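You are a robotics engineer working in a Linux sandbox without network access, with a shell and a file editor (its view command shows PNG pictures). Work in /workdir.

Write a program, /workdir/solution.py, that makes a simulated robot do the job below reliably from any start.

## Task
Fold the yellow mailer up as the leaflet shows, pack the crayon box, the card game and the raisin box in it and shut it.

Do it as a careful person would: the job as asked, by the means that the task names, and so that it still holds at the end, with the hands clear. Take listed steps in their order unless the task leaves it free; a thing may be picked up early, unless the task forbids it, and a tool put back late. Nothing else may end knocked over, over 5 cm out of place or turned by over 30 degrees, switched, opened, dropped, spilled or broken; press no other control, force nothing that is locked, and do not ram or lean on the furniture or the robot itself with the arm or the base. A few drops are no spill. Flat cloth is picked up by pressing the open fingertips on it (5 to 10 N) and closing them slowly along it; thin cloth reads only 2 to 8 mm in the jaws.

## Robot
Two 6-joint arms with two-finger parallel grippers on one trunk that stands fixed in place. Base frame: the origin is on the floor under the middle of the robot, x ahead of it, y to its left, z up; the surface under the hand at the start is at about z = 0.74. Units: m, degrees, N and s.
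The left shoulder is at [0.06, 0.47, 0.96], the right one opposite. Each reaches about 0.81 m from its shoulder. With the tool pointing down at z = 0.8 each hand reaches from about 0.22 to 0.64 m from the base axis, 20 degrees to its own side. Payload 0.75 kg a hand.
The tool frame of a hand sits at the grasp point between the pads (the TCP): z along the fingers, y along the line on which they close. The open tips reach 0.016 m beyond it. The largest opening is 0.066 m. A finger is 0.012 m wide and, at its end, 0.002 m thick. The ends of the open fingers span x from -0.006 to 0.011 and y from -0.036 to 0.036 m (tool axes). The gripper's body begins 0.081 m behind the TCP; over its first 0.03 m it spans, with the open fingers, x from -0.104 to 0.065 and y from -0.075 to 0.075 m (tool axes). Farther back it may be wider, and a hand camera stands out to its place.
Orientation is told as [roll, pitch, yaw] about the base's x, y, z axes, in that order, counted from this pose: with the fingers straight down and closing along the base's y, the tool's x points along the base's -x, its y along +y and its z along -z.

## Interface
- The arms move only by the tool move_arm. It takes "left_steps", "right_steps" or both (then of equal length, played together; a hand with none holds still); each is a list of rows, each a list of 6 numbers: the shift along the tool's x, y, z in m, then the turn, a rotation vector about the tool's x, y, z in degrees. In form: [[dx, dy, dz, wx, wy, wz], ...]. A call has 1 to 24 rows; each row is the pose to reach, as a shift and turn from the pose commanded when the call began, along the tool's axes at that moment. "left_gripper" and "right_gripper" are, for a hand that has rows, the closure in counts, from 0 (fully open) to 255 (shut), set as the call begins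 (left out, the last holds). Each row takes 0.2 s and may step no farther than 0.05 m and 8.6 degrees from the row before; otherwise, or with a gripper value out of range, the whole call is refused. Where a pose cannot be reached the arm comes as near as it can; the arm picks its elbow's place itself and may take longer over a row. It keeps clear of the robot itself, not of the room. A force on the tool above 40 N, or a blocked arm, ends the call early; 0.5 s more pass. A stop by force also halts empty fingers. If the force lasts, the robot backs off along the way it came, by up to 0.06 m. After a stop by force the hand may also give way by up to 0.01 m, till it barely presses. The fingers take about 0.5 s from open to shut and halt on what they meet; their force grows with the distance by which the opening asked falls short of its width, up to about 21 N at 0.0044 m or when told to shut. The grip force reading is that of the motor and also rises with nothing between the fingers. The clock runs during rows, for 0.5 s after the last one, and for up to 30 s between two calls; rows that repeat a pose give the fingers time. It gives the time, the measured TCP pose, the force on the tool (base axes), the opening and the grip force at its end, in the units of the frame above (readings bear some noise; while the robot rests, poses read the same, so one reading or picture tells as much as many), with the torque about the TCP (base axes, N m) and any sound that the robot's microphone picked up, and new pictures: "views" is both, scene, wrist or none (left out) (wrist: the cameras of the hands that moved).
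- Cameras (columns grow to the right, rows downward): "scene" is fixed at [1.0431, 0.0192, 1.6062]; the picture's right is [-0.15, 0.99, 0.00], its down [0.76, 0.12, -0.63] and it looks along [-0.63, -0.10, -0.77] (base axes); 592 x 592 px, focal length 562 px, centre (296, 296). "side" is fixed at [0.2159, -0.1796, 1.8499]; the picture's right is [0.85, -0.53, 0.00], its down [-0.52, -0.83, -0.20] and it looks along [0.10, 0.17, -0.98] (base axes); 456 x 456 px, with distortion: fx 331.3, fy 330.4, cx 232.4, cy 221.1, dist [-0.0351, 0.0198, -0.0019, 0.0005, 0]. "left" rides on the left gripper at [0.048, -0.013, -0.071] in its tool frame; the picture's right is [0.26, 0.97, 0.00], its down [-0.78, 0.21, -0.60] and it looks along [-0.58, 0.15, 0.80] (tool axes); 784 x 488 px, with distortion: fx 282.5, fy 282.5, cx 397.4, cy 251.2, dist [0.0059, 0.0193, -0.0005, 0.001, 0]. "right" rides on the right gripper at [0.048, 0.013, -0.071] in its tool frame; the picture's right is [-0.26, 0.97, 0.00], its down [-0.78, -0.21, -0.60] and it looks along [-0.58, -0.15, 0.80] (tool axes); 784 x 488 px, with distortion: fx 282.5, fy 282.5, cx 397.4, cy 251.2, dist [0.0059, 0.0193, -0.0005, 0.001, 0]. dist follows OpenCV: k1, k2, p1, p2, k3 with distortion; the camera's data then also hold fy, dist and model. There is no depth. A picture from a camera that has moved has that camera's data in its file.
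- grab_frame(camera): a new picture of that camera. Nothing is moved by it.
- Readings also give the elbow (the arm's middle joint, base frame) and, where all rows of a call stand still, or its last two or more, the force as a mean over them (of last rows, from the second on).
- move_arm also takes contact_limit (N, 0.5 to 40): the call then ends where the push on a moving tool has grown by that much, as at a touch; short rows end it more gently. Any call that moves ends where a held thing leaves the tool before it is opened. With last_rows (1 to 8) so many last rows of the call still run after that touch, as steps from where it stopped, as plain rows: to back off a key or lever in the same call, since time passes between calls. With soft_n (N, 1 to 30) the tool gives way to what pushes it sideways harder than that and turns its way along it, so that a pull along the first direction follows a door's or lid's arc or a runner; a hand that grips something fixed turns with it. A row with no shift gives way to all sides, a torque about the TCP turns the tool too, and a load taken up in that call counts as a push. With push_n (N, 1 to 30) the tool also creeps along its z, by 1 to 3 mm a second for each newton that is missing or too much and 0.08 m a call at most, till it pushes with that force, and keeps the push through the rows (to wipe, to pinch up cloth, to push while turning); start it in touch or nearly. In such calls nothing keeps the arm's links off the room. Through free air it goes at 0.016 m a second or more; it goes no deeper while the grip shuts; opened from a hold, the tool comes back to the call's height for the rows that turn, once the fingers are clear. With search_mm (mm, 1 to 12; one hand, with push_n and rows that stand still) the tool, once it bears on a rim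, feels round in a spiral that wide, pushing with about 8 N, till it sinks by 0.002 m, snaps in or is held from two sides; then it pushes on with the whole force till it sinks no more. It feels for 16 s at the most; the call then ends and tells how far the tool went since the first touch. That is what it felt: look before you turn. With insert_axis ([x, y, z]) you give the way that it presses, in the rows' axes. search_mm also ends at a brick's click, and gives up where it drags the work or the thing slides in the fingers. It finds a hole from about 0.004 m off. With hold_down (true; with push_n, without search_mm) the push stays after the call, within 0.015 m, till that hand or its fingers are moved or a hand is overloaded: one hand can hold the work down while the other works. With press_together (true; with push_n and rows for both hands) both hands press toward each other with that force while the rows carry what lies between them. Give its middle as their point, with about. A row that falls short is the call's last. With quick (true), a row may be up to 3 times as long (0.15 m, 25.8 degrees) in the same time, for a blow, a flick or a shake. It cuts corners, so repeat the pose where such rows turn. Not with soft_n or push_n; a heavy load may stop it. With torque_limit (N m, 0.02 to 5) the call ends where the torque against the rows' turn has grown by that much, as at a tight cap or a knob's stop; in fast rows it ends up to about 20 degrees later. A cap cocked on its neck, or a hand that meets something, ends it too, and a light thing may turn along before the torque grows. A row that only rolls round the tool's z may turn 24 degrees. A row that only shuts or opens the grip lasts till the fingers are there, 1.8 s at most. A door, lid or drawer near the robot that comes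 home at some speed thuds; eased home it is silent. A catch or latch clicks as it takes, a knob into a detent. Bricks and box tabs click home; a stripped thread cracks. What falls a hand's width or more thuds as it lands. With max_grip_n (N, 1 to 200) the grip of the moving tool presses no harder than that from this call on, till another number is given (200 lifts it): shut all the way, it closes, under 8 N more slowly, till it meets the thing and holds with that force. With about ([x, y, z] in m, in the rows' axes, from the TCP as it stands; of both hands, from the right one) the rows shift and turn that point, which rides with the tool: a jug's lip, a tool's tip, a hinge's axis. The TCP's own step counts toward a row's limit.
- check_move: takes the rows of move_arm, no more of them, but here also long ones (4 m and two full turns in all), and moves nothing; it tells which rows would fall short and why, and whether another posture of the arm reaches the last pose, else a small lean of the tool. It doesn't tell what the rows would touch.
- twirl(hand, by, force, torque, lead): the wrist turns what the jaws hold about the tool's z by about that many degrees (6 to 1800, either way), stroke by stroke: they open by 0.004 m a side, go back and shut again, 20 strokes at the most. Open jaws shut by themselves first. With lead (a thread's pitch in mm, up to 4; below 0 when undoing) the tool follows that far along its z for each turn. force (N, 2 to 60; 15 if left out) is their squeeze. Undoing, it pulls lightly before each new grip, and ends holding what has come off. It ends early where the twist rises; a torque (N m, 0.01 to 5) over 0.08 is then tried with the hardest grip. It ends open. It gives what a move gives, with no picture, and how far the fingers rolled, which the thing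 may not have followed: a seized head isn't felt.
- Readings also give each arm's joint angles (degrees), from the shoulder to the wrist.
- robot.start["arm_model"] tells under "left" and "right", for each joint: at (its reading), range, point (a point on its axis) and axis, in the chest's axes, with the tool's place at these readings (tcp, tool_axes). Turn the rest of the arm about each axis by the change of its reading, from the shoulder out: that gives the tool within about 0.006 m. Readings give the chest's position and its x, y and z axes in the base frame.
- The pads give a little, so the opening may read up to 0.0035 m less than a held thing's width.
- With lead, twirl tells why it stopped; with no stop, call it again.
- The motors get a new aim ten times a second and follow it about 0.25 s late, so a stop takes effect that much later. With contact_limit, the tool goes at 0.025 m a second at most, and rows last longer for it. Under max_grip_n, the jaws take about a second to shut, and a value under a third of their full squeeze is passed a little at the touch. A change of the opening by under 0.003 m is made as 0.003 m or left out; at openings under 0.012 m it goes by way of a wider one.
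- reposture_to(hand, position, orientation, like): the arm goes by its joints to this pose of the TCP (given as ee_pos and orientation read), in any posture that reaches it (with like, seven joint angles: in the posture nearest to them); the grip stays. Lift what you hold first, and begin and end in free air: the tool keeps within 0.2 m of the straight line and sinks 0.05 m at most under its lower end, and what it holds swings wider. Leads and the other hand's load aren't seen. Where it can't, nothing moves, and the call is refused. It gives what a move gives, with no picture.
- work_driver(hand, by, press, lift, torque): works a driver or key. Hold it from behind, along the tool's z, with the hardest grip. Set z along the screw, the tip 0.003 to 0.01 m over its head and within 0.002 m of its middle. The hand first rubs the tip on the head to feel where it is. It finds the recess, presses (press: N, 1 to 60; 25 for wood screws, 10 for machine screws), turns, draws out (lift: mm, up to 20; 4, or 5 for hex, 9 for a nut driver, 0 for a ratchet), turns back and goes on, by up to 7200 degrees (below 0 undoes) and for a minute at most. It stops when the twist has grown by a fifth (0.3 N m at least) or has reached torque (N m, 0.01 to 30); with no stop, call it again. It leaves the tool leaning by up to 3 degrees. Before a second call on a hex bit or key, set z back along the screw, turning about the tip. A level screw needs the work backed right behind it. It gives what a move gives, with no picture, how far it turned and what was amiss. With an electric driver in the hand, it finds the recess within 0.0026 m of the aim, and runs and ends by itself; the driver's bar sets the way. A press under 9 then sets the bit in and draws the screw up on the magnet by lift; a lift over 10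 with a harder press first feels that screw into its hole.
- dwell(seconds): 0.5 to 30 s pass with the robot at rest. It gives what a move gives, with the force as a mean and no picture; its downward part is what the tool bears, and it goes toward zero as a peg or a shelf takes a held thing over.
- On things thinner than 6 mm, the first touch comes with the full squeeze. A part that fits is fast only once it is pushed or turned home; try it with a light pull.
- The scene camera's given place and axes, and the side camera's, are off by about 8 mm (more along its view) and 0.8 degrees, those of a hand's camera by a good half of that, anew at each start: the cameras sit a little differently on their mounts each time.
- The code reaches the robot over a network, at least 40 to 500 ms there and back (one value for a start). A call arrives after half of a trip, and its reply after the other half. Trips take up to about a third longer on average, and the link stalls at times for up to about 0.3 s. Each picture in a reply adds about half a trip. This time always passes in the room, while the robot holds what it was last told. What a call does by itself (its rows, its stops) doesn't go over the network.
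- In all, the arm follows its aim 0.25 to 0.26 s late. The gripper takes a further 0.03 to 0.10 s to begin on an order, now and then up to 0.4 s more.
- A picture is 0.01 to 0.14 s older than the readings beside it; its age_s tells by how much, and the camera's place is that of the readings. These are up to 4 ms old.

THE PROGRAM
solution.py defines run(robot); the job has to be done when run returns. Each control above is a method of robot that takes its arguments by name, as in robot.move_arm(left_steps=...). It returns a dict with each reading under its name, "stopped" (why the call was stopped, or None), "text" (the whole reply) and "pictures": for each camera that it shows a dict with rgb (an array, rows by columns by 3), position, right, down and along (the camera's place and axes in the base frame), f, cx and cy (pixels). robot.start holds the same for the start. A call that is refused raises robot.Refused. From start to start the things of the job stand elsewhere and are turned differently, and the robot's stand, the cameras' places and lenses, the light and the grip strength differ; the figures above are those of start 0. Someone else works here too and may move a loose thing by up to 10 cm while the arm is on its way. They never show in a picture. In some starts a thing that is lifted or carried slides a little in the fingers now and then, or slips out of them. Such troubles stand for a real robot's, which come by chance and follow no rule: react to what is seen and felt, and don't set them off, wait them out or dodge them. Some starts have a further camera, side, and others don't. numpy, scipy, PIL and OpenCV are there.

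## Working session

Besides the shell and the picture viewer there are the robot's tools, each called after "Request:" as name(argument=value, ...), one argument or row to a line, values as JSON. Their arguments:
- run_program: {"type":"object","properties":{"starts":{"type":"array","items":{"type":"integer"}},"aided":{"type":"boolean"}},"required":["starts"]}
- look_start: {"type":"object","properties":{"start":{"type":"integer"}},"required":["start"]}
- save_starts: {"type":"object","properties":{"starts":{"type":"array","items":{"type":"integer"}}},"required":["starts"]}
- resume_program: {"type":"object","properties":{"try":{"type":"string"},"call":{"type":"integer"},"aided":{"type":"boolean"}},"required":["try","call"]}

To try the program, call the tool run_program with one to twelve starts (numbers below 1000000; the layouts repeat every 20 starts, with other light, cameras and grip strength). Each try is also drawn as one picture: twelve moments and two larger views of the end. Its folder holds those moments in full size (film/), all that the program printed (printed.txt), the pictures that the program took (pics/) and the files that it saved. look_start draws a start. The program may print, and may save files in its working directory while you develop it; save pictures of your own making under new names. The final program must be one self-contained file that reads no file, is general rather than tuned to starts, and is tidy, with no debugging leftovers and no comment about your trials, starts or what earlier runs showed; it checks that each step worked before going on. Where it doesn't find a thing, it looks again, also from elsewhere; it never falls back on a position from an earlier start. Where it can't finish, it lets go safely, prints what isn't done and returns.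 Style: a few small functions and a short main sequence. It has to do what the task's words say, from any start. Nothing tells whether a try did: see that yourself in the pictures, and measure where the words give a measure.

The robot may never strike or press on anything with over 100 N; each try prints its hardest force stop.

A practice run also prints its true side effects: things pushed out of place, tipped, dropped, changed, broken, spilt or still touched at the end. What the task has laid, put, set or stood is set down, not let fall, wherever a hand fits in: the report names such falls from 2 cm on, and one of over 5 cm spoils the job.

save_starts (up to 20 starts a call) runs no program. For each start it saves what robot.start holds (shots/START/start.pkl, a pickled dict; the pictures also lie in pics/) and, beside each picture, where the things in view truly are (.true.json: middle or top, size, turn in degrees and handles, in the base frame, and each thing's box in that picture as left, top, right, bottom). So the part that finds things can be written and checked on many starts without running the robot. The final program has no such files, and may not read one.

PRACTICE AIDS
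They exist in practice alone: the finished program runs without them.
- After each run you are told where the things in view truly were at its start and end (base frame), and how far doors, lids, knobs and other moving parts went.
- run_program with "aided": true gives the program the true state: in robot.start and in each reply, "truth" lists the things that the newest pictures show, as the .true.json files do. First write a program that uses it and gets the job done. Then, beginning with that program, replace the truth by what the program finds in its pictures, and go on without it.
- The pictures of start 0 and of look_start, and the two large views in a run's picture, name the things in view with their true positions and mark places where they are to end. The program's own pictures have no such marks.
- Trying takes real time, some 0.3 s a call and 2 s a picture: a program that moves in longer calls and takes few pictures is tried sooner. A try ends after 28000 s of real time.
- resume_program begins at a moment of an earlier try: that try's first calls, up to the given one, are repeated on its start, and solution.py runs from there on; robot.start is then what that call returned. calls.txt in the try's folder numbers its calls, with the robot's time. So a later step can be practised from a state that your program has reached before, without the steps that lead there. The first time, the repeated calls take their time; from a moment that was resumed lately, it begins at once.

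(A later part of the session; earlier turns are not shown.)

```bash
cd /workdir; ls; ls src; wc -l src/p*.py
```

```text
dev
pics
runs
shots
solution.py
src
start0
v
clear.py
e.py
ed.py
leaf.pkl
lg
lib.py
mk
mock.py
mocklay.py
p1_arm.py
p2_model.py
p3_vision.py
p4_job.py
p5_move.py
p6_fold.py
shim.py
t.py
t_items.py
t_mask.py
tr
  333 src/p1_arm.py
   93 src/p2_model.py
  292 src/p3_vision.py
  204 src/p4_job.py
  276 src/p5_move.py
  408 src/p6_fold.py
 1606 total
```

```bash
cd /workdir/src; cat p1_arm.py p2_model.py
```

```text
"""Folds the yellow mailer, packs the three cartons in it and shuts it.

Places on the mailer are told in mm in the frame of its base: u to the right, v toward the lid,
z up from the table. Moves are told for the right hand and are mirrored for the left one.
"""
from collections import namedtuple
from contextlib import suppress
from itertools import product

import cv2
import numpy as np
from scipy.ndimage import map_coordinates
from scipy.optimize import least_squares
from scipy.spatial.transform import Rotation

HANDS = ('left', 'right')
SIDE = {'left': 1.0, 'right': -1.0}
OTHER = {'left': 'right', 'right': 'left'}


class Mishap(Exception):
    """A move went wrong; the step can be tried again."""


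class Slip(Mishap):
    """What the fingers held has left them."""


class Failure(Exception):
    """The job cannot go on."""


# ---------------------------------------------------------------- geometry

DOWN = np.diag([-1.0, 1.0, -1.0])
ACROSS = np.array([[0, 1, 0], [1, 0, 0], [0, 0, -1.0]])


def unit(angle):
    return np.array([np.cos(np.radians(angle)), np.sin(np.radians(angle))])


def wrap(angle, period=360):
    return (angle + period / 2) % period - period / 2


def rot(axis, angle):
    c, s = unit(angle)
    return np.array({'x': [[1, 0, 0], [0, c, -s], [0, s, c]],
                     'y': [[c, 0, s], [0, 1, 0], [-s, 0, c]],
                     'z': [[c, -s, 0], [s, c, 0], [0, 0, 1]]}[axis])


def to_rotvec(R):
    return Rotation.from_matrix(R).as_rotvec(degrees=True)


def from_rotvec(w):
    return Rotation.from_rotvec(w, degrees=True).as_matrix()


def pose(p, R=np.eye(3)):
    T = np.eye(4)
    T[:3, :3], T[:3, 3] = R, p
    return T


def inv(T):
    return pose(-T[:3, :3].T @ T[:3, 3], T[:3, :3].T)


def apply(T, points):
    return np.asarray(points, float) @ T[:3, :3].T + T[:3, 3]


def raised(T, dz):
    return pose([0, 0, dz]) @ T


def between(A, B, t):
    D = inv(A) @ B
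    return A @ pose(t * D[:3, 3], from_rotvec(t * to_rotvec(D[:3, :3])))


def steps_needed(A, B, step, turn):
    D = inv(A) @ B
    size = max(np.linalg.norm(D[:3, 3]) / step, np.linalg.norm(to_rotvec(D[:3, :3])) / turn)
    return max(1, int(np.ceil(size - 1e-6)))


def aim(heading, lean, roll):
    """A tool leaning so that its tip leads toward heading; at roll 0 its camera is underneath."""
    return rot('z', heading) @ rot('y', -lean) @ DOWN @ rot('z', roll)


# ---------------------------------------------------------------- the arms

FINGERTIP = np.array([0.004, 0, 0.016])
WRIST_TO_TCP = 0.1997
TOOL = np.array([[0, 0, 1.0], [0, 1, 0], [-1, 0, 0]])
LIMITS = np.array([[-175, -104, 2, -175, -105, -175], [175, 70, 178, 175, 126, 175]])
PLAY = np.array([0.12, 0.83, 0.45, 0.33, 0.28, 0.35])  # degrees lost to friction
SAG = np.array([0, 0.24, -0.22, 1.3, 0.6, 9.0])  # degrees per N m of the arm's weight
STIFFNESS = np.array([50, 265, 227, 10, 37, 10.0])  # N m per radian


def shoulder(hand):
    return np.array([0.06, 0.47 * SIDE[hand], 0.96])


def chain(hand, q):
    """The tool's pose at these joint angles, a point on each joint's axis, and the axes."""
    waist = rot('z', q[0])
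    upper = waist @ rot('y', q[1])
    fore = upper @ rot('y', q[2] - 90)
    rolled = fore @ rot('x', q[3])
    bent = rolled @ rot('y', q[4])
    base = shoulder(hand)
    elbow = base + upper @ [0.06, 0, 0.3]
    wrist = elbow + fore @ [0.3, 0, 0]
    tool = pose(wrist + bent[:, 0] * WRIST_TO_TCP, bent @ rot('x', q[5]) @ TOOL)
    axes = [waist[:, 2], waist[:, 1], waist[:, 1], fore[:, 0], rolled[:, 1], bent[:, 0]]
    return tool, np.array([base, base, elbow, wrist, wrist, wrist]), np.array(axes)


def fk(hand, q):
    return chain(hand, q)[0]


def ik(hand, T, near=None):
    """Joint angles for a tool pose, with the wrist posture nearest to near; None if too far."""
    d = T[:3, 3] - T[:3, 2] * WRIST_TO_TCP - shoulder(hand)
    far, upper, fore = np.linalg.norm(d), np.hypot(0.06, 0.3), 0.3
    if far > upper + fore - 1e-4:
        return None
    lift = np.arccos(d[2] / far) - np.arccos((upper**2 + far**2 - fore**2) / (2 * upper * far))
    bend = np.arccos((far**2 - upper**2 - fore**2) / (2 * upper * fore))
    crook = np.arctan2(0.06, 0.3)
    arm = np.degrees([np.arctan2(d[1], d[0]), lift - crook, bend + crook])
    M = (rot('z', arm[0]) @ rot('y', arm[1] + arm[2] - 90)).T @ T[:3, :3] @ TOOL.T
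    wrist = np.degrees([np.arctan2(M[1, 0], -M[2, 0]), np.arccos(np.clip(M[0, 0], -1, 1)),
                        np.arctan2(M[0, 1], M[0, 2])])
    if near is not None:
        changes = [wrap(w - near[3:]) for w in (wrist, wrist * [1, -1, 1] + [180, 0, 180])]
        wrist = near[3:] + min(changes, key=lambda change: np.abs(change).sum())
    return np.r_[arm, wrist]


def within_limits(q, margin):
    return q is not None and np.all((q > LIMITS[0] + margin) & (q < LIMITS[1] - margin))


def deflection(hand, q, force):
    """How far the joints sag under the arm's weight, and how far they give to push with force."""
    tool, points, axes = chain(hand, q)
    body = points[3] + tool[:3, 2] * 0.08
    weights = [(points[1:3].mean(0), 7.8, 2), (points[2:4].mean(0), 5.9, 4), (body, 8.8, 6),
               (body - tool[:3, 0] * 0.06, 1.5, 6)]

    def torque(at, load):
        return (np.cross(at - points, load) * axes).sum(1)

    sag = SAG * sum(torque(at, [0, 0, -w]) * (np.arange(6) < joints) for at, w, joints in weights)
    return sag, np.degrees(torque(apply(tool, [0, 0, 0.016]), force) / STIFFNESS)


class Arm:
    """What is known of one soft arm: its command, and how its joints miss what they are told."""

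    def __init__(self, hand):
        self.hand = hand
        self.command = self.target = None
        self.offset = np.zeros(6)  # true minus read joint angles
        self.bias = np.array([0, -0.75, 1.3, -0.3 * SIDE[hand], -0.1, 0.3 * SIDE[hand]])
        self.direction = np.zeros(6)
        self.push = np.zeros(3)

    def true_pose(self, q):
        return fk(self.hand, q + self.offset)

    def solve(self, T, near=None):
        q = ik(self.hand, T, None if near is None else near + self.offset)
        if q is None or not within_limits(q - self.offset, 2):
            raise Mishap(f'the {self.hand} hand cannot reach its place')
        return q - self.offset

    def leg(self, q, T, count, by_joints):
        """Joint angles on the way from q to the pose T."""
        parts, start, path = np.arange(1, count + 1) / count, self.true_pose(q), [q]
        if by_joints:
            return list(q + (self.solve(T) - q) * parts[:, None])
        for t in parts:
            path.append(self.solve(between(start, T, t), path[-1]))
        if np.abs(np.diff(path, axis=0)).max() > 60:
            raise Mishap(f'the {self.hand} wrist would flip over')
        return path[1:]

    def commands(self, path, push):
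        """The commands that make the arm follow a path and push with this force."""
        direction, out = self.direction, []
        for i, (before, q) in enumerate(zip(path, path[1:])):
            sag, give = deflection(self.hand, q, push if i else (push + self.push) / 2)
            drive = q - before + np.where(np.abs(q - before) < 0.02, give, 0)
            direction = np.clip(direction + drive / 0.08, -1, 1)
            out.append(fk(self.hand, q - self.bias - sag + PLAY * direction + give))
        self.direction, self.push, self.target = direction, push, path[-1]
        return out


class Arms:
    """Moves both arms to true poses."""

    def __init__(self, robot):
        self.robot, self.reading, self.clicks = robot, dict(robot.start), 0
        self.arm = {hand: Arm(hand) for hand in HANDS}
        self.forget_commands()

    def call(self, name, **arguments):
        try:
            reply = getattr(self.robot, name)(**arguments)
        except self.robot.Refused as refusal:
            self.forget_commands()
            raise Mishap(f'{name} was refused: {refusal}') from refusal
        self.reading.update(reply)
        self.clicks += str(reply.get('heard')).count('click')
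        return reply

    def wait(self, seconds):
        if seconds:
            self.call('dwell', seconds=seconds)

    def read_pose(self, hand):
        turn = Rotation.from_euler('xyz', self.reading[f'{hand}_orientation'], degrees=True)
        return pose(self.reading[f'{hand}_ee_pos'], turn.as_matrix() @ DOWN)

    def joints(self, hand):
        s = -SIDE[hand]
        coarse = np.delete(self.reading[f'{hand}_joint angles'], 2) * [s, 1, 1, s, 1, s]
        fine = ik(hand, self.read_pose(hand), coarse)
        return coarse if fine is None or np.abs(fine - coarse).max() > 1.5 else fine

    def at(self, hand):
        return self.arm[hand].true_pose(self.joints(hand))

    def goal(self, hand):
        return self.arm[hand].true_pose(self.arm[hand].target)

    def opening(self, hand):
        return self.reading[f'{hand}_width'] * 1e3

    def forget_commands(self):
        """After a stop the robot's commands are only about known."""
        self.unsure = set(HANDS)
        for hand, arm in self.arm.items():
            arm.command = arm.commands([self.joints(hand)] * 3, np.zeros(3))[-1]

    def renew_command(self, hand):
        """In free air, gives an arm an absolute command, so that it is known exactly again."""
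        T = self.arm[hand].command
        angles = Rotation.from_matrix(T[:3, :3] @ DOWN).as_euler('xyz', degrees=True)
        self.call('reposture_to', hand=hand, position=T[:3, 3].tolist(),
                  orientation=angles.tolist(), like=list(self.reading[f'{hand}_joint angles']))
        self.unsure.discard(hand)

    def plan(self, ways, step, turn, by_joints):
        """Joint paths of equal length through each hand's poses."""
        ways = {hand: way if isinstance(way, list) else [way] for hand, way in ways.items()}
        paths = {hand: [self.arm[hand].target] for hand in ways}
        for i in range(max(map(len, ways.values()))):
            legs = [(self.arm[hand], paths[hand], way[min(i, len(way) - 1)])
                    for hand, way in ways.items()]
            counts = [steps_needed(arm.true_pose(path[-1]), T, step, turn) for arm, path, T in legs]
            if by_joints:
                counts += [int(np.abs(arm.solve(T) - path[-1]).max() / turn) + 1
                           for arm, path, T in legs]
            for arm, path, T in legs:
                path += arm.leg(path[-1], T, max(counts), by_joints)
        return paths

    def play(self, commands, grip, views, options):
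        """Sends commanded poses as rows, in as many calls as that takes."""
        rows = [{hand: self.arm[hand].command for hand in commands}]
        for poses in zip(*commands.values()):
            last, to = rows[-1], dict(zip(commands, poses))
            count = max(steps_needed(last[hand], to[hand], 0.049, 8.5) for hand in to)
            rows += [{hand: between(last[hand], to[hand], (i + 1) / count) for hand in to}
                     for i in range(count)]
        for first in range(1, len(rows), 24):
            arguments = dict(options)
            for hand in commands:
                shifts = [inv(rows[first - 1][hand]) @ row[hand] for row in rows[first:first + 24]]
                arguments[f'{hand}_steps'] = [np.r_[D[:3, 3], to_rotvec(D[:3, :3])].tolist()
                                              for D in shifts]
                self.arm[hand].command = rows[first + len(shifts) - 1][hand]
                if first == 1 and hand in grip:
                    arguments[f'{hand}_gripper'] = max(0, round(255 * (1 - grip[hand] / 66)))
            if views and first + 24 >= len(rows):
                arguments['views'] = views
            reply = self.call('move_arm', **arguments)
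            if reply['stopped'] or 'short' in reply['text']:
                self.forget_commands()
                why = reply['stopped'] or 'a move fell short'
                raise (Slip if 'left the tool' in why else Mishap)(why)
        return reply

    def move(self, ways, grip=None, push=None, step=30, turn=5.5, rest=1, by_joints=False,
             free=False, views=None, **options):
        """Takes hands through poses, step mm and turn degrees a row, and stays for rest rows.

        grip is the opening in mm and push the force on the work. Moves through free air
        teach the arms' bias.
        """
        paths = self.plan(ways, step / 1e3, turn, by_joints)
        commands = {hand: self.arm[hand].commands(path + path[-1:] * rest,
                                                  np.array((push or {}).get(hand, (0, 0, 0.0))))
                    for hand, path in paths.items()}
        reply = self.play(commands, grip or {}, views, options)
        for hand in paths if free else ():
            arm = self.arm[hand]
            miss = np.clip(self.joints(hand) - arm.target, -1, 1)
            arm.bias = arm.bias + 0.6 * miss * (np.abs(arm.direction) > 0.99)
        return reply

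    def fly(self, ways, **options):
        for hand in sorted(self.unsure & set(ways)):
            with suppress(Mishap):
                self.renew_command(hand)
        return self.move(ways, by_joints=True, free=True, step=45, turn=8, **options)

    def jaws(self, hand, opening, rest=2, **options):
        self.play({hand: [self.arm[hand].command] * (1 + rest)}, {hand: opening}, None, options)


# ---------------------------------------------------------------- the mailer's shape

TABLE = 0.74
HALF_CARD = 0.0015
Panel = namedtuple('Panel', 'parent hinge outward outline')


def both_halves(half):
    return half + [(-u, v) for u, v in half[::-1]]


def blank_panels():
    """The panels of the flat blank; each has the name of the crease that it turns on."""
    panels = {
        'base': Panel(None, (0, 0), (0, 1), both_halves([(98.3, -56.5), (98.3, 56.5)])),
        'front': Panel('base', (0, -56.5), (0, -1), both_halves(
            [(4, -111.5), (9, -115), (11, -121), (94.8, -121), (94.8, -56.5)])),
        'back': Panel('base', (0, 56.5), (0, 1), both_halves([(94.8, 56.5), (94.8, 121.7)])),
        'lid': Panel('back', (0, 121.7), (0, 1), both_halves([(88, 121.7), (88, 231)])),
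        'tuck': Panel('lid', (0, 231), (0, 1), both_halves(
            [(82, 231), (82, 266), (80.5, 275), (76, 283.5), (68, 288), (60, 289.4)]))}
    ear = [(94.8, 59), (143, 59), (147, 63), (147, 103), (122, 117.5), (94.8, 119)]
    wing = [(87, 125), (96.5, 126.2), (109.5, 132), (123, 144), (142.5, 170), (142.5, 204.2),
            (87, 224.3)]
    for hand in HANDS:
        s = -SIDE[hand]
        for name, parent, outline in (
                ('front_ear', 'front', [(u, -v) for u, v in ear]),
                ('back_ear', 'back', ear),
                ('wing', 'lid', wing),
                ('outer', 'base', [(98.3, -57.5), (163.4, -57.5), (163.4, 57.5), (98.3, 57.5)]),
                ('top', f'{hand} outer', [(163.4, -53.5), (170, -53.5), (170, 53.5), (163.4, 53.5)]),
                ('inner', f'{hand} top', [(170, -53.5), (232.8, -50.5), (232.8, 50.5), (170, 53.5)])):
            panels[f'{hand} {name}'] = Panel(parent, (s * outline[0][0], 0), (s, 0),
                                             [(s * u, v) for u, v in outline])
    return panels


PANELS = blank_panels()
CREASES = list(PANELS)[1:]
CORNERS = {name: np.pad(panel.outline, ((0, 0), (0, 1))) / 1e3 for name, panel in PANELS.items()}


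def crease_of(hand, name):
    return name if name in PANELS else f'{hand} {name}'


def rides_on(panel, crease):
    return panel is not None and (panel == crease or rides_on(PANELS[panel].parent, crease))


def blank_maps():
    """Points along the outlines (panel, place, outward way), and which panel covers each mm."""
    rows, cover = [], np.full((600, 600), -1, 'i2')
    for i, corners in enumerate(CORNERS.values()):
        outline = np.round(corners[:, :2] * 1e3 + 300).astype('i4')
        cv2.fillPoly(cover, [outline], i)
        up = [0, 0, np.sign(cv2.contourArea(outline, True))]
        for start, side in zip(corners, np.roll(corners, -1, 0) - corners):
            length = np.linalg.norm(side)
            rows += [np.r_[i, start + side * s / length, np.cross(side, up) / length]
                     for s in np.arange(0.003, length - 0.002, 0.004)]
    rows = np.array(rows)
    return rows[:, 0].astype(int), rows[:, 1:4], rows[:, 4:], cover


EDGE_PANEL, EDGE_POINT, EDGE_OUTWARD, COVER = blank_maps()
CARRIES = {crease: np.array([rides_on(panel, crease) for panel in PANELS]) for crease in CREASES}


def panel_at(points):
    """The number of the panel at these places (m) of the flat blank, or -1."""
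    index = np.clip(np.round(points[..., :2] * 1e3 + 300), 0, 599).astype(int)
    return COVER[index[..., 1], index[..., 0]]


def flat_blank(x, y, yaw):
    """A state of the mailer: where its base lies, and the angle of each crease."""
    return dict(dict.fromkeys(CREASES, 0.0), x=x, y=y, z=TABLE + HALF_CARD, yaw=yaw)


def panel_frames(box):
    """The pose of each panel's middle plane, and each crease's axis with a point on it."""
    frames, hinges = {'base': pose([box['x'], box['y'], box['z']], rot('z', box['yaw']))}, {}
    for name in CREASES:
        parent, hinge, outward, _ = PANELS[name]
        axis, point = np.array([outward[1], -outward[0], 0.0]), np.r_[hinge, 0] / 1e3
        turn = from_rotvec(axis * box[name])
        frames[name] = frames[parent] @ pose(point - turn @ point, turn)
        hinges[name] = frames[parent][:3, :3] @ axis, apply(frames[parent], point)
    return frames, hinges
```

```bash
cd /workdir/src; cat p3_vision.py
```

```text
# ---------------------------------------------------------------- seeing the mailer

CELL = 0.005
CELLS = np.moveaxis(np.mgrid[-20:180, -140:140, :1][..., 0], 0, -1) * CELL + [0, 0, TABLE + 0.003]
NEARBY = np.moveaxis(np.mgrid[-62:63, -62:63, :1][..., 0], 0, -1) * CELL
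# Likely errors of a camera's mount (mm, degrees) and, for a hand's camera, of the arm's joints.
HAND_CAMERA_ERROR = np.array([4, 4, 4, 0.5, 0.5, 0.5, 0.5, 0.3, 0.3, 1.5, 1.5, 1.5])
FIXED_CAMERA_ERROR = np.array([8, 8, 12, 0.8, 0.8, 0.8])


def cell_of(points):
    index = np.round((np.asarray(points)[..., :2] - CELLS[0, 0, :2]) / CELL).astype(int)
    return tuple(np.moveaxis(np.clip(index, 0, np.array(CELLS.shape[:2]) - 1), -1, 0))


def grown(cells, margin):
    size = 2 * round(margin / CELL) + 1
    return cv2.dilate(cells.astype('f4'), cv2.getStructuringElement(cv2.MORPH_ELLIPSE, (size, size)))


def axes_of(cells, x, y, yaw):
    """How far cells lie along the two axes of a frame at this place."""
    return np.moveaxis((cells - [x, y, 0]) @ rot('z', yaw), -1, 0)[:2]


def blank_cells(x, y, yaw):
    return panel_at((CELLS - [x, y, 0]) @ rot('z', yaw)) >= 0


def sample(image, pixels):
    return map_coordinates(image, [pixels[..., 1], pixels[..., 0]], order=1)


def is_card(yellow, light, limit=0.17):
    return yellow > limit * (light + 30)


class View:
    """An undistorted picture with its camera."""

    def __init__(self, name, picture, joints, errors):
        self.name, self.joints = name, joints
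        self.lens = np.array([[picture['f'], 0, picture['cx'] - 0.5],
                              [0, picture.get('fy', picture['f']), picture['cy'] - 0.5], [0, 0, 1]])
        rgb = cv2.undistort(np.ascontiguousarray(picture['rgb']), self.lens,
                            np.array(picture.get('dist', [0] * 5), float))
        self.rgb = cv2.GaussianBlur(rgb.astype('f4'), (0, 0), 0.7)
        self.yellow, self.light = self.rgb[..., :2].min(-1) - self.rgb[..., 2], self.rgb.sum(-1)
        U, _, V = np.linalg.svd(np.array([picture['right'], picture['down'], picture['along']]).T)
        self.told = pose(picture['position'], U @ V)
        self.correct(errors)

    def correct(self, errors):
        error = errors[self.name]
        self.camera = self.told @ pose(error[:3] / 1e3, from_rotvec(error[3:6]))
        if self.joints is not None:
            read, true = fk(self.name, self.joints), fk(self.name, self.joints + error[6:])
            self.camera = true @ inv(read) @ self.camera
        self.eye, self.axes = self.camera[:3, 3], self.camera[:3, :3]

    def project(self, points):
        seen = (points - self.eye) @ self.axes @ self.lens.T
        return seen[..., :2] / np.maximum(seen[..., 2:], 1e-3)

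    def rays(self, pixels):
        return np.c_[pixels, np.ones(len(pixels))] @ np.linalg.inv(self.lens).T @ self.axes.T

    def shows(self, points):
        pixels, corner = self.project(points), np.array(self.light.shape[::-1]) - 5
        ahead = (points - self.eye) @ self.axes[:, 2] > 0.03
        return ahead & (pixels > 5).all(-1) & (pixels < corner).all(-1)

    def evidence(self):
        """1 where the picture shows card, -1 where it plainly does not, 0 where it is too dark."""
        card = is_card(self.yellow, self.light)
        bare = ~card & (self.light > (0.75 * np.median(self.light[card]) if card.any() else 200))
        return card.astype('f4') - bare


def meets_card(view, frames, pixels):
    rays, met = view.rays(pixels), np.zeros(len(pixels), bool)
    for i, T in enumerate(frames.values()):
        eye, ray = apply(inv(T), view.eye), rays @ T[:3, :3]
        far = -eye[2] / (ray[:, 2] + 1e-12)
        met |= (far > 0) & (panel_at(eye + far[:, None] * ray) == i)
    return met


def yellow_end(view, pixels, normals, reach):
    """How many pixels along these normals the yellow ends, and where such an end is found."""
    half = np.ceil(1.5 * reach.max(initial=0)) + 6
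    along = np.arange(-half, half + 0.1, 0.5)
    lines = pixels[:, None] + along[None, :, None] * normals[:, None]
    yellow, light = sample(view.yellow, lines), sample(view.light, lines)
    along, fall, reach = along[7:-7], yellow[:, 5:-9] - yellow[:, 9:-5], reach[:, None]
    ends = (is_card(yellow, light)[:, :-14] & ~is_card(yellow, light, 0.12)[:, 14:]
            & (light[:, 14:] > 0.55 * light[:, :-14]) & (fall > 8) & (np.abs(along) < 1.5 * reach))
    best = along[np.argmax(fall * ends * np.exp(-0.5 * (along / reach)**2), 1)]
    weight = np.maximum(fall, 0)**2 * (np.abs(along - best[:, None]) < 1.6)
    return (weight * along).sum(1) / (weight.sum(1) + 1e-9), ends.any(1)


def outline_misses(view, frames, reach):
    """Points of the model's silhouette, their normals, misses (mm), pixels per mm and panels."""
    T = np.array(list(frames.values()))[EDGE_PANEL]
    points = np.einsum('nij,nj->ni', T[:, :3, :3], EDGE_POINT) + T[:, :3, 3]
    outward, up = np.einsum('nij,nj->ni', T[:, :3, :3], EDGE_OUTWARD), T[:, :3, 2]
    normals = np.cross(np.cross(up, outward), points - view.eye)
    normals *= (np.sign((normals * outward).sum(1)) / np.linalg.norm(normals, axis=1))[:, None]
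    points = points + up * HALF_CARD * np.sign((normals * up).sum(1))[:, None]
    pixels, across = view.project(points), normals @ view.axes[:, :2]
    across /= np.linalg.norm(across, axis=1)[:, None] + 1e-12
    scale = ((view.project(points + normals / 1e3) - pixels) * across).sum(1)
    i = np.flatnonzero(view.shows(points))
    for beyond in (0, reach / 2):
        i = i[~meets_card(view, frames, pixels[i] + (3 + beyond * scale[i, None]) * across[i])]
    miss, found = yellow_end(view, pixels[i], across[i], np.clip(reach * scale[i], 2.5, 28))
    i = i[found]
    return points[i], normals[i], miss[found] / scale[i], scale[i], EDGE_PANEL[i]


def fit_outline(views, box, spread, errors, tune=(), reaches=(12, 8, 5, 3, 3)):
    """Fits the entries of box named in spread, and the errors of the cameras named in tune."""
    box, keys = dict(box), list(spread)
    start, units = np.array([box[k] for k in keys]), [1e-3 if len(k) == 1 else 1 for k in keys]
    ends = np.cumsum([len(keys)] + [len(errors[camera]) for camera in tune])
    slots = {camera: slice(*ends[i:i + 2]) for i, camera in enumerate(tune)}
    prior = np.concatenate([list(spread.values())] + [
        HAND_CAMERA_ERROR if camera in HANDS else FIXED_CAMERA_ERROR for camera in tune])**-2.0
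    change = np.concatenate([np.zeros(len(keys))] + [errors[camera] for camera in tune])
    for reach in reaches:
        frames, hinges = panel_frames(box)
        normal, pull = np.diag(prior), -prior * change
        for view in views:
            view.correct(errors)
            points, normals, miss, scale, panel = outline_misses(view, frames, reach)
            of_box, of_camera = outline_slopes(view, frames, hinges, points, normals, panel)
            slopes = np.zeros((len(points), len(change)))
            slopes[:, :len(keys)] = np.transpose([of_box[k] for k in keys])
            if view.name in tune:
                slopes[:, slots[view.name]] = of_camera
            noise = (0.6 / scale)**2 + 0.36 + (reach / 6)**2
            weight = 0.2 / (noise + miss**2 / 2.25)
            shake = of_camera[:, :6]  # each picture has a small error of its own
            own = shake.T * weight @ shake + np.diag(np.repeat([0.4, 0.08], 3)**-2)
            weighted = slopes.T * weight
            weighted -= weighted @ shake @ np.linalg.solve(own, shake.T * weight)
            normal, pull = normal + weighted @ slopes, pull + weighted @ miss
        change = change + np.linalg.solve(normal, pull)
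        box.update(zip(keys, start + change[:len(keys)] * units))
        errors.update({camera: change[slot] for camera, slot in slots.items()})
    return box


def outline_slopes(view, frames, hinges, points, normals, panel):
    """How far silhouette points move (mm) per mm or degree of the mailer and of the camera."""
    def turned(axis, point):
        return (np.cross(axis, points - point) * normals).sum(1) * np.radians(1e3)

    of_box = {crease: turned(*hinges[crease]) * CARRIES[crease][panel] for crease in CREASES}
    of_box.update(zip('xyz', normals.T), yaw=turned([0, 0, 1], frames['base'][:3, 3]))
    pivots = [(axis, view.eye) for axis in view.axes.T]
    if view.joints is not None:
        _, joint_points, joint_axes = chain(view.name, view.joints)
        pivots += zip(joint_axes, joint_points)
    return of_box, -np.column_stack([normals @ view.axes] + [turned(*pivot) for pivot in pivots])


def match_silhouette(views, box, choices):
    """Of the choices for each entry of box, those whose silhouette covers the yellow best."""
    maps, box, start = [view.evidence()[::2, ::2] for view in views], dict(box), box
    total = sum((evidence > 0).sum() for evidence in maps) + 1

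    def score(key, value):
        frames, sum_ = panel_frames({**box, key: value})[0], 0
        corners = [apply(T, CORNERS[name]) for name, T in frames.items()]
        for view, evidence in zip(views, maps):
            shape = np.zeros(evidence.shape, 'u1')
            for outline in corners:
                cv2.fillPoly(shape, [np.clip(view.project(outline) * 4, -2e4, 2e4).astype('i4')],
                             1, shift=3)
            sum_ += evidence[shape > 0].sum()
        return sum_ / total - 0.008 * abs(value - start[key]) / np.ptp(choices[key])

    for key in list(choices) * 2:
        box[key] = max([box[key], *choices[key]], key=lambda value: score(key, value))
    return box


def best_match(cells, pattern):
    """How well a pattern matches a map of the table at best, and at which x and y."""
    score = cv2.filter2D(cells.astype('f4'), -1, pattern / pattern.clip(0).sum(),
                         borderType=cv2.BORDER_CONSTANT)
    return score.max(), *CELLS.reshape(-1, 3)[score.argmax(), :2]


def find_blank(views):
    """Where the flat blank lies, or None."""
    votes = np.array([sample(view.evidence(), view.project(CELLS)) * view.shows(CELLS)
                      for view in views])
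    votes, matches = votes.sum(0) / np.maximum(np.abs(votes).sum(0), 1), []
    for yaw in range(-270, 90, 4):
        shape = panel_at(NEARBY @ rot('z', yaw)) >= 0
        matches.append((*best_match(votes, 2 * shape - grown(shape, 0.02)), yaw))
    score, *place = max(matches)
    return flat_blank(*place) if score > 0.3 else None


def find_leaflet(views):
    """The cells that the leaflet stands over, told by the white edge of its foot."""
    rises, counts = np.zeros((2, *CELLS.shape[:2]), 'f4')
    for view in views:
        pixels = view.project(CELLS)
        pale = np.log(sample(view.rgb.min(-1), pixels) + 10)
        plain = view.shows(CELLS) & ~is_card(sample(view.yellow, pixels), sample(view.light, pixels))
        counts[1:-1] += plain[2:] & plain[:-2]
        rises[1:-1] += (plain[2:] & plain[:-2]) * np.clip((pale[2:] - pale[:-2]) / 0.3, -1, 1)
    best = 0.2, np.zeros(rises.shape, bool)
    for yaw in range(-40, 41):
        depth, along = np.abs(axes_of(NEARBY, 0, 0, yaw))
        pattern = np.clip(1 - depth / CELL, 0, 1) * (2 * (along < 0.21) - (along < 0.26))
        score, x, y = best_match(rises / (counts + 2) * (CELLS[..., 0] > 0.45), pattern)
        if score > best[0]:
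            depth, along = axes_of(CELLS, x, y, yaw)
            best = score, (depth > 0) & (np.abs(along) < 0.215)
    return best[1]


# ---------------------------------------------------------------- seeing the cartons

Carton = namedtuple('Carton', 'size hue channels')
CARTONS = {'crayon box': Carton((0.092, 0.050, 0.017), 122, (1, 0)),
           'card game': Carton((0.085, 0.054, 0.018), 218, (2, 0)),
           'raisin box': Carton((0.062, 0.044, 0.018), 357, (0, 1))}
LABEL = (0.92, 0.84)  # the part of a top that its label covers


def carton_cells(name, place):
    half = np.array(CARTONS[name].size[:2]) / 2
    return (np.abs(apply(inv(place), CELLS)[..., :2]) < half).all(-1)


def coloured_spots(view, hue, height):
    """The points at this height where the picture shows a small patch of this hue."""
    hsv = cv2.cvtColor(view.rgb, cv2.COLOR_RGB2HSV)
    tinted = ((np.abs(wrap(hsv[..., 0] - hue)) < 22) & (hsv[..., 1] > 0.33)
              & (hsv[..., 1] * hsv[..., 2] > 13)).astype('u1')
    tinted, spots = cv2.morphologyEx(tinted, cv2.MORPH_CLOSE, np.ones((5, 5))), []
    outlines = cv2.findContours(tinted, cv2.RETR_EXTERNAL, cv2.CHAIN_APPROX_NONE)[0]
    for outline in sorted(outlines, key=len, reverse=True)[:12]:
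        rays = view.rays(outline[:, 0])
        points = view.eye + rays * (height - view.eye[2]) / np.minimum(rays[:, 2:], -1e-3)
        spot = (points.min(0) + points.max(0)) / 2
        if (0.15 < spot[0] < 0.75 and abs(spot[1]) < 0.65 and 0.02 < np.ptp(points, 0).max() < 0.16
                and all(np.linalg.norm(spot - other) > 0.03 for other in spots)):
            spots.append(spot)
    return spots


def fit_label(view, name, spot):
    """How well the edge of a carton's label shows near a point of its top, and its place."""
    size, _, channels = CARTONS[name]
    pixels = view.project(spot + np.moveaxis(np.mgrid[-190:191, -190:191, :1], 0, -1)[:, :, 0] / 2e3)
    strong, weak = (np.log(sample(view.rgb[..., channel], pixels) + 10) for channel in channels)
    slope = np.stack(np.gradient(cv2.GaussianBlur(strong - 1.3 * weak, (0, 0), 1.5)), -1) @ [1, 1j]
    slope /= np.abs(slope) + 0.005
    a, b = np.multiply(size[:2], LABEL) * 1e3
    along = np.linspace(-0.85, 0.85, 10)
    edge = np.outer([1, -1], np.r_[a + 1j * b * along, a * along + 1j * b]).ravel()
    normals, best = np.repeat([1, 1j, -1, -1j], 10), (0, 0j, 0)
    for reach, step, turns in ((72, 4, range(0, 180, 3)), (5, 1, np.arange(-3, 3.1, 0.5))):
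        middles = best[1] + np.mgrid[-reach:reach + 1:step, -reach:reach + 1:step].T.reshape(-1, 2) @ [1, 1j]
        for yaw in best[2] + np.array(turns):
            turn = complex(*unit(yaw))
            at = middles[:, None] + edge * turn + 190.5 * (1 + 1j)
            scores = (slope[at.real.astype(int), at.imag.astype(int)] / (normals * turn)).real.mean(1)
            best = max(best, (scores.max(), middles[scores.argmax()], yaw), key=lambda fit: fit[0])
    score, middle, yaw = best
    return score, pose(spot + [middle.real / 2e3, middle.imag / 2e3, -size[2]], rot('z', yaw))


def find_carton(views, name, floor):
    """The place of a carton (the middle of its underside, x along its length), or None."""
    size, hue, _ = CARTONS[name]
    spots = [(view, spot) for view in views for spot in coloured_spots(view, hue, floor + size[2])]
    best = 0.6, None
    for view, spot in sorted(spots, key=lambda pair: np.linalg.norm(pair[0].eye - pair[1])):
        if best[0] < 0.75:
            best = max(best, fit_label(view, name, spot), key=lambda fit: fit[0])
    return best[1]
```

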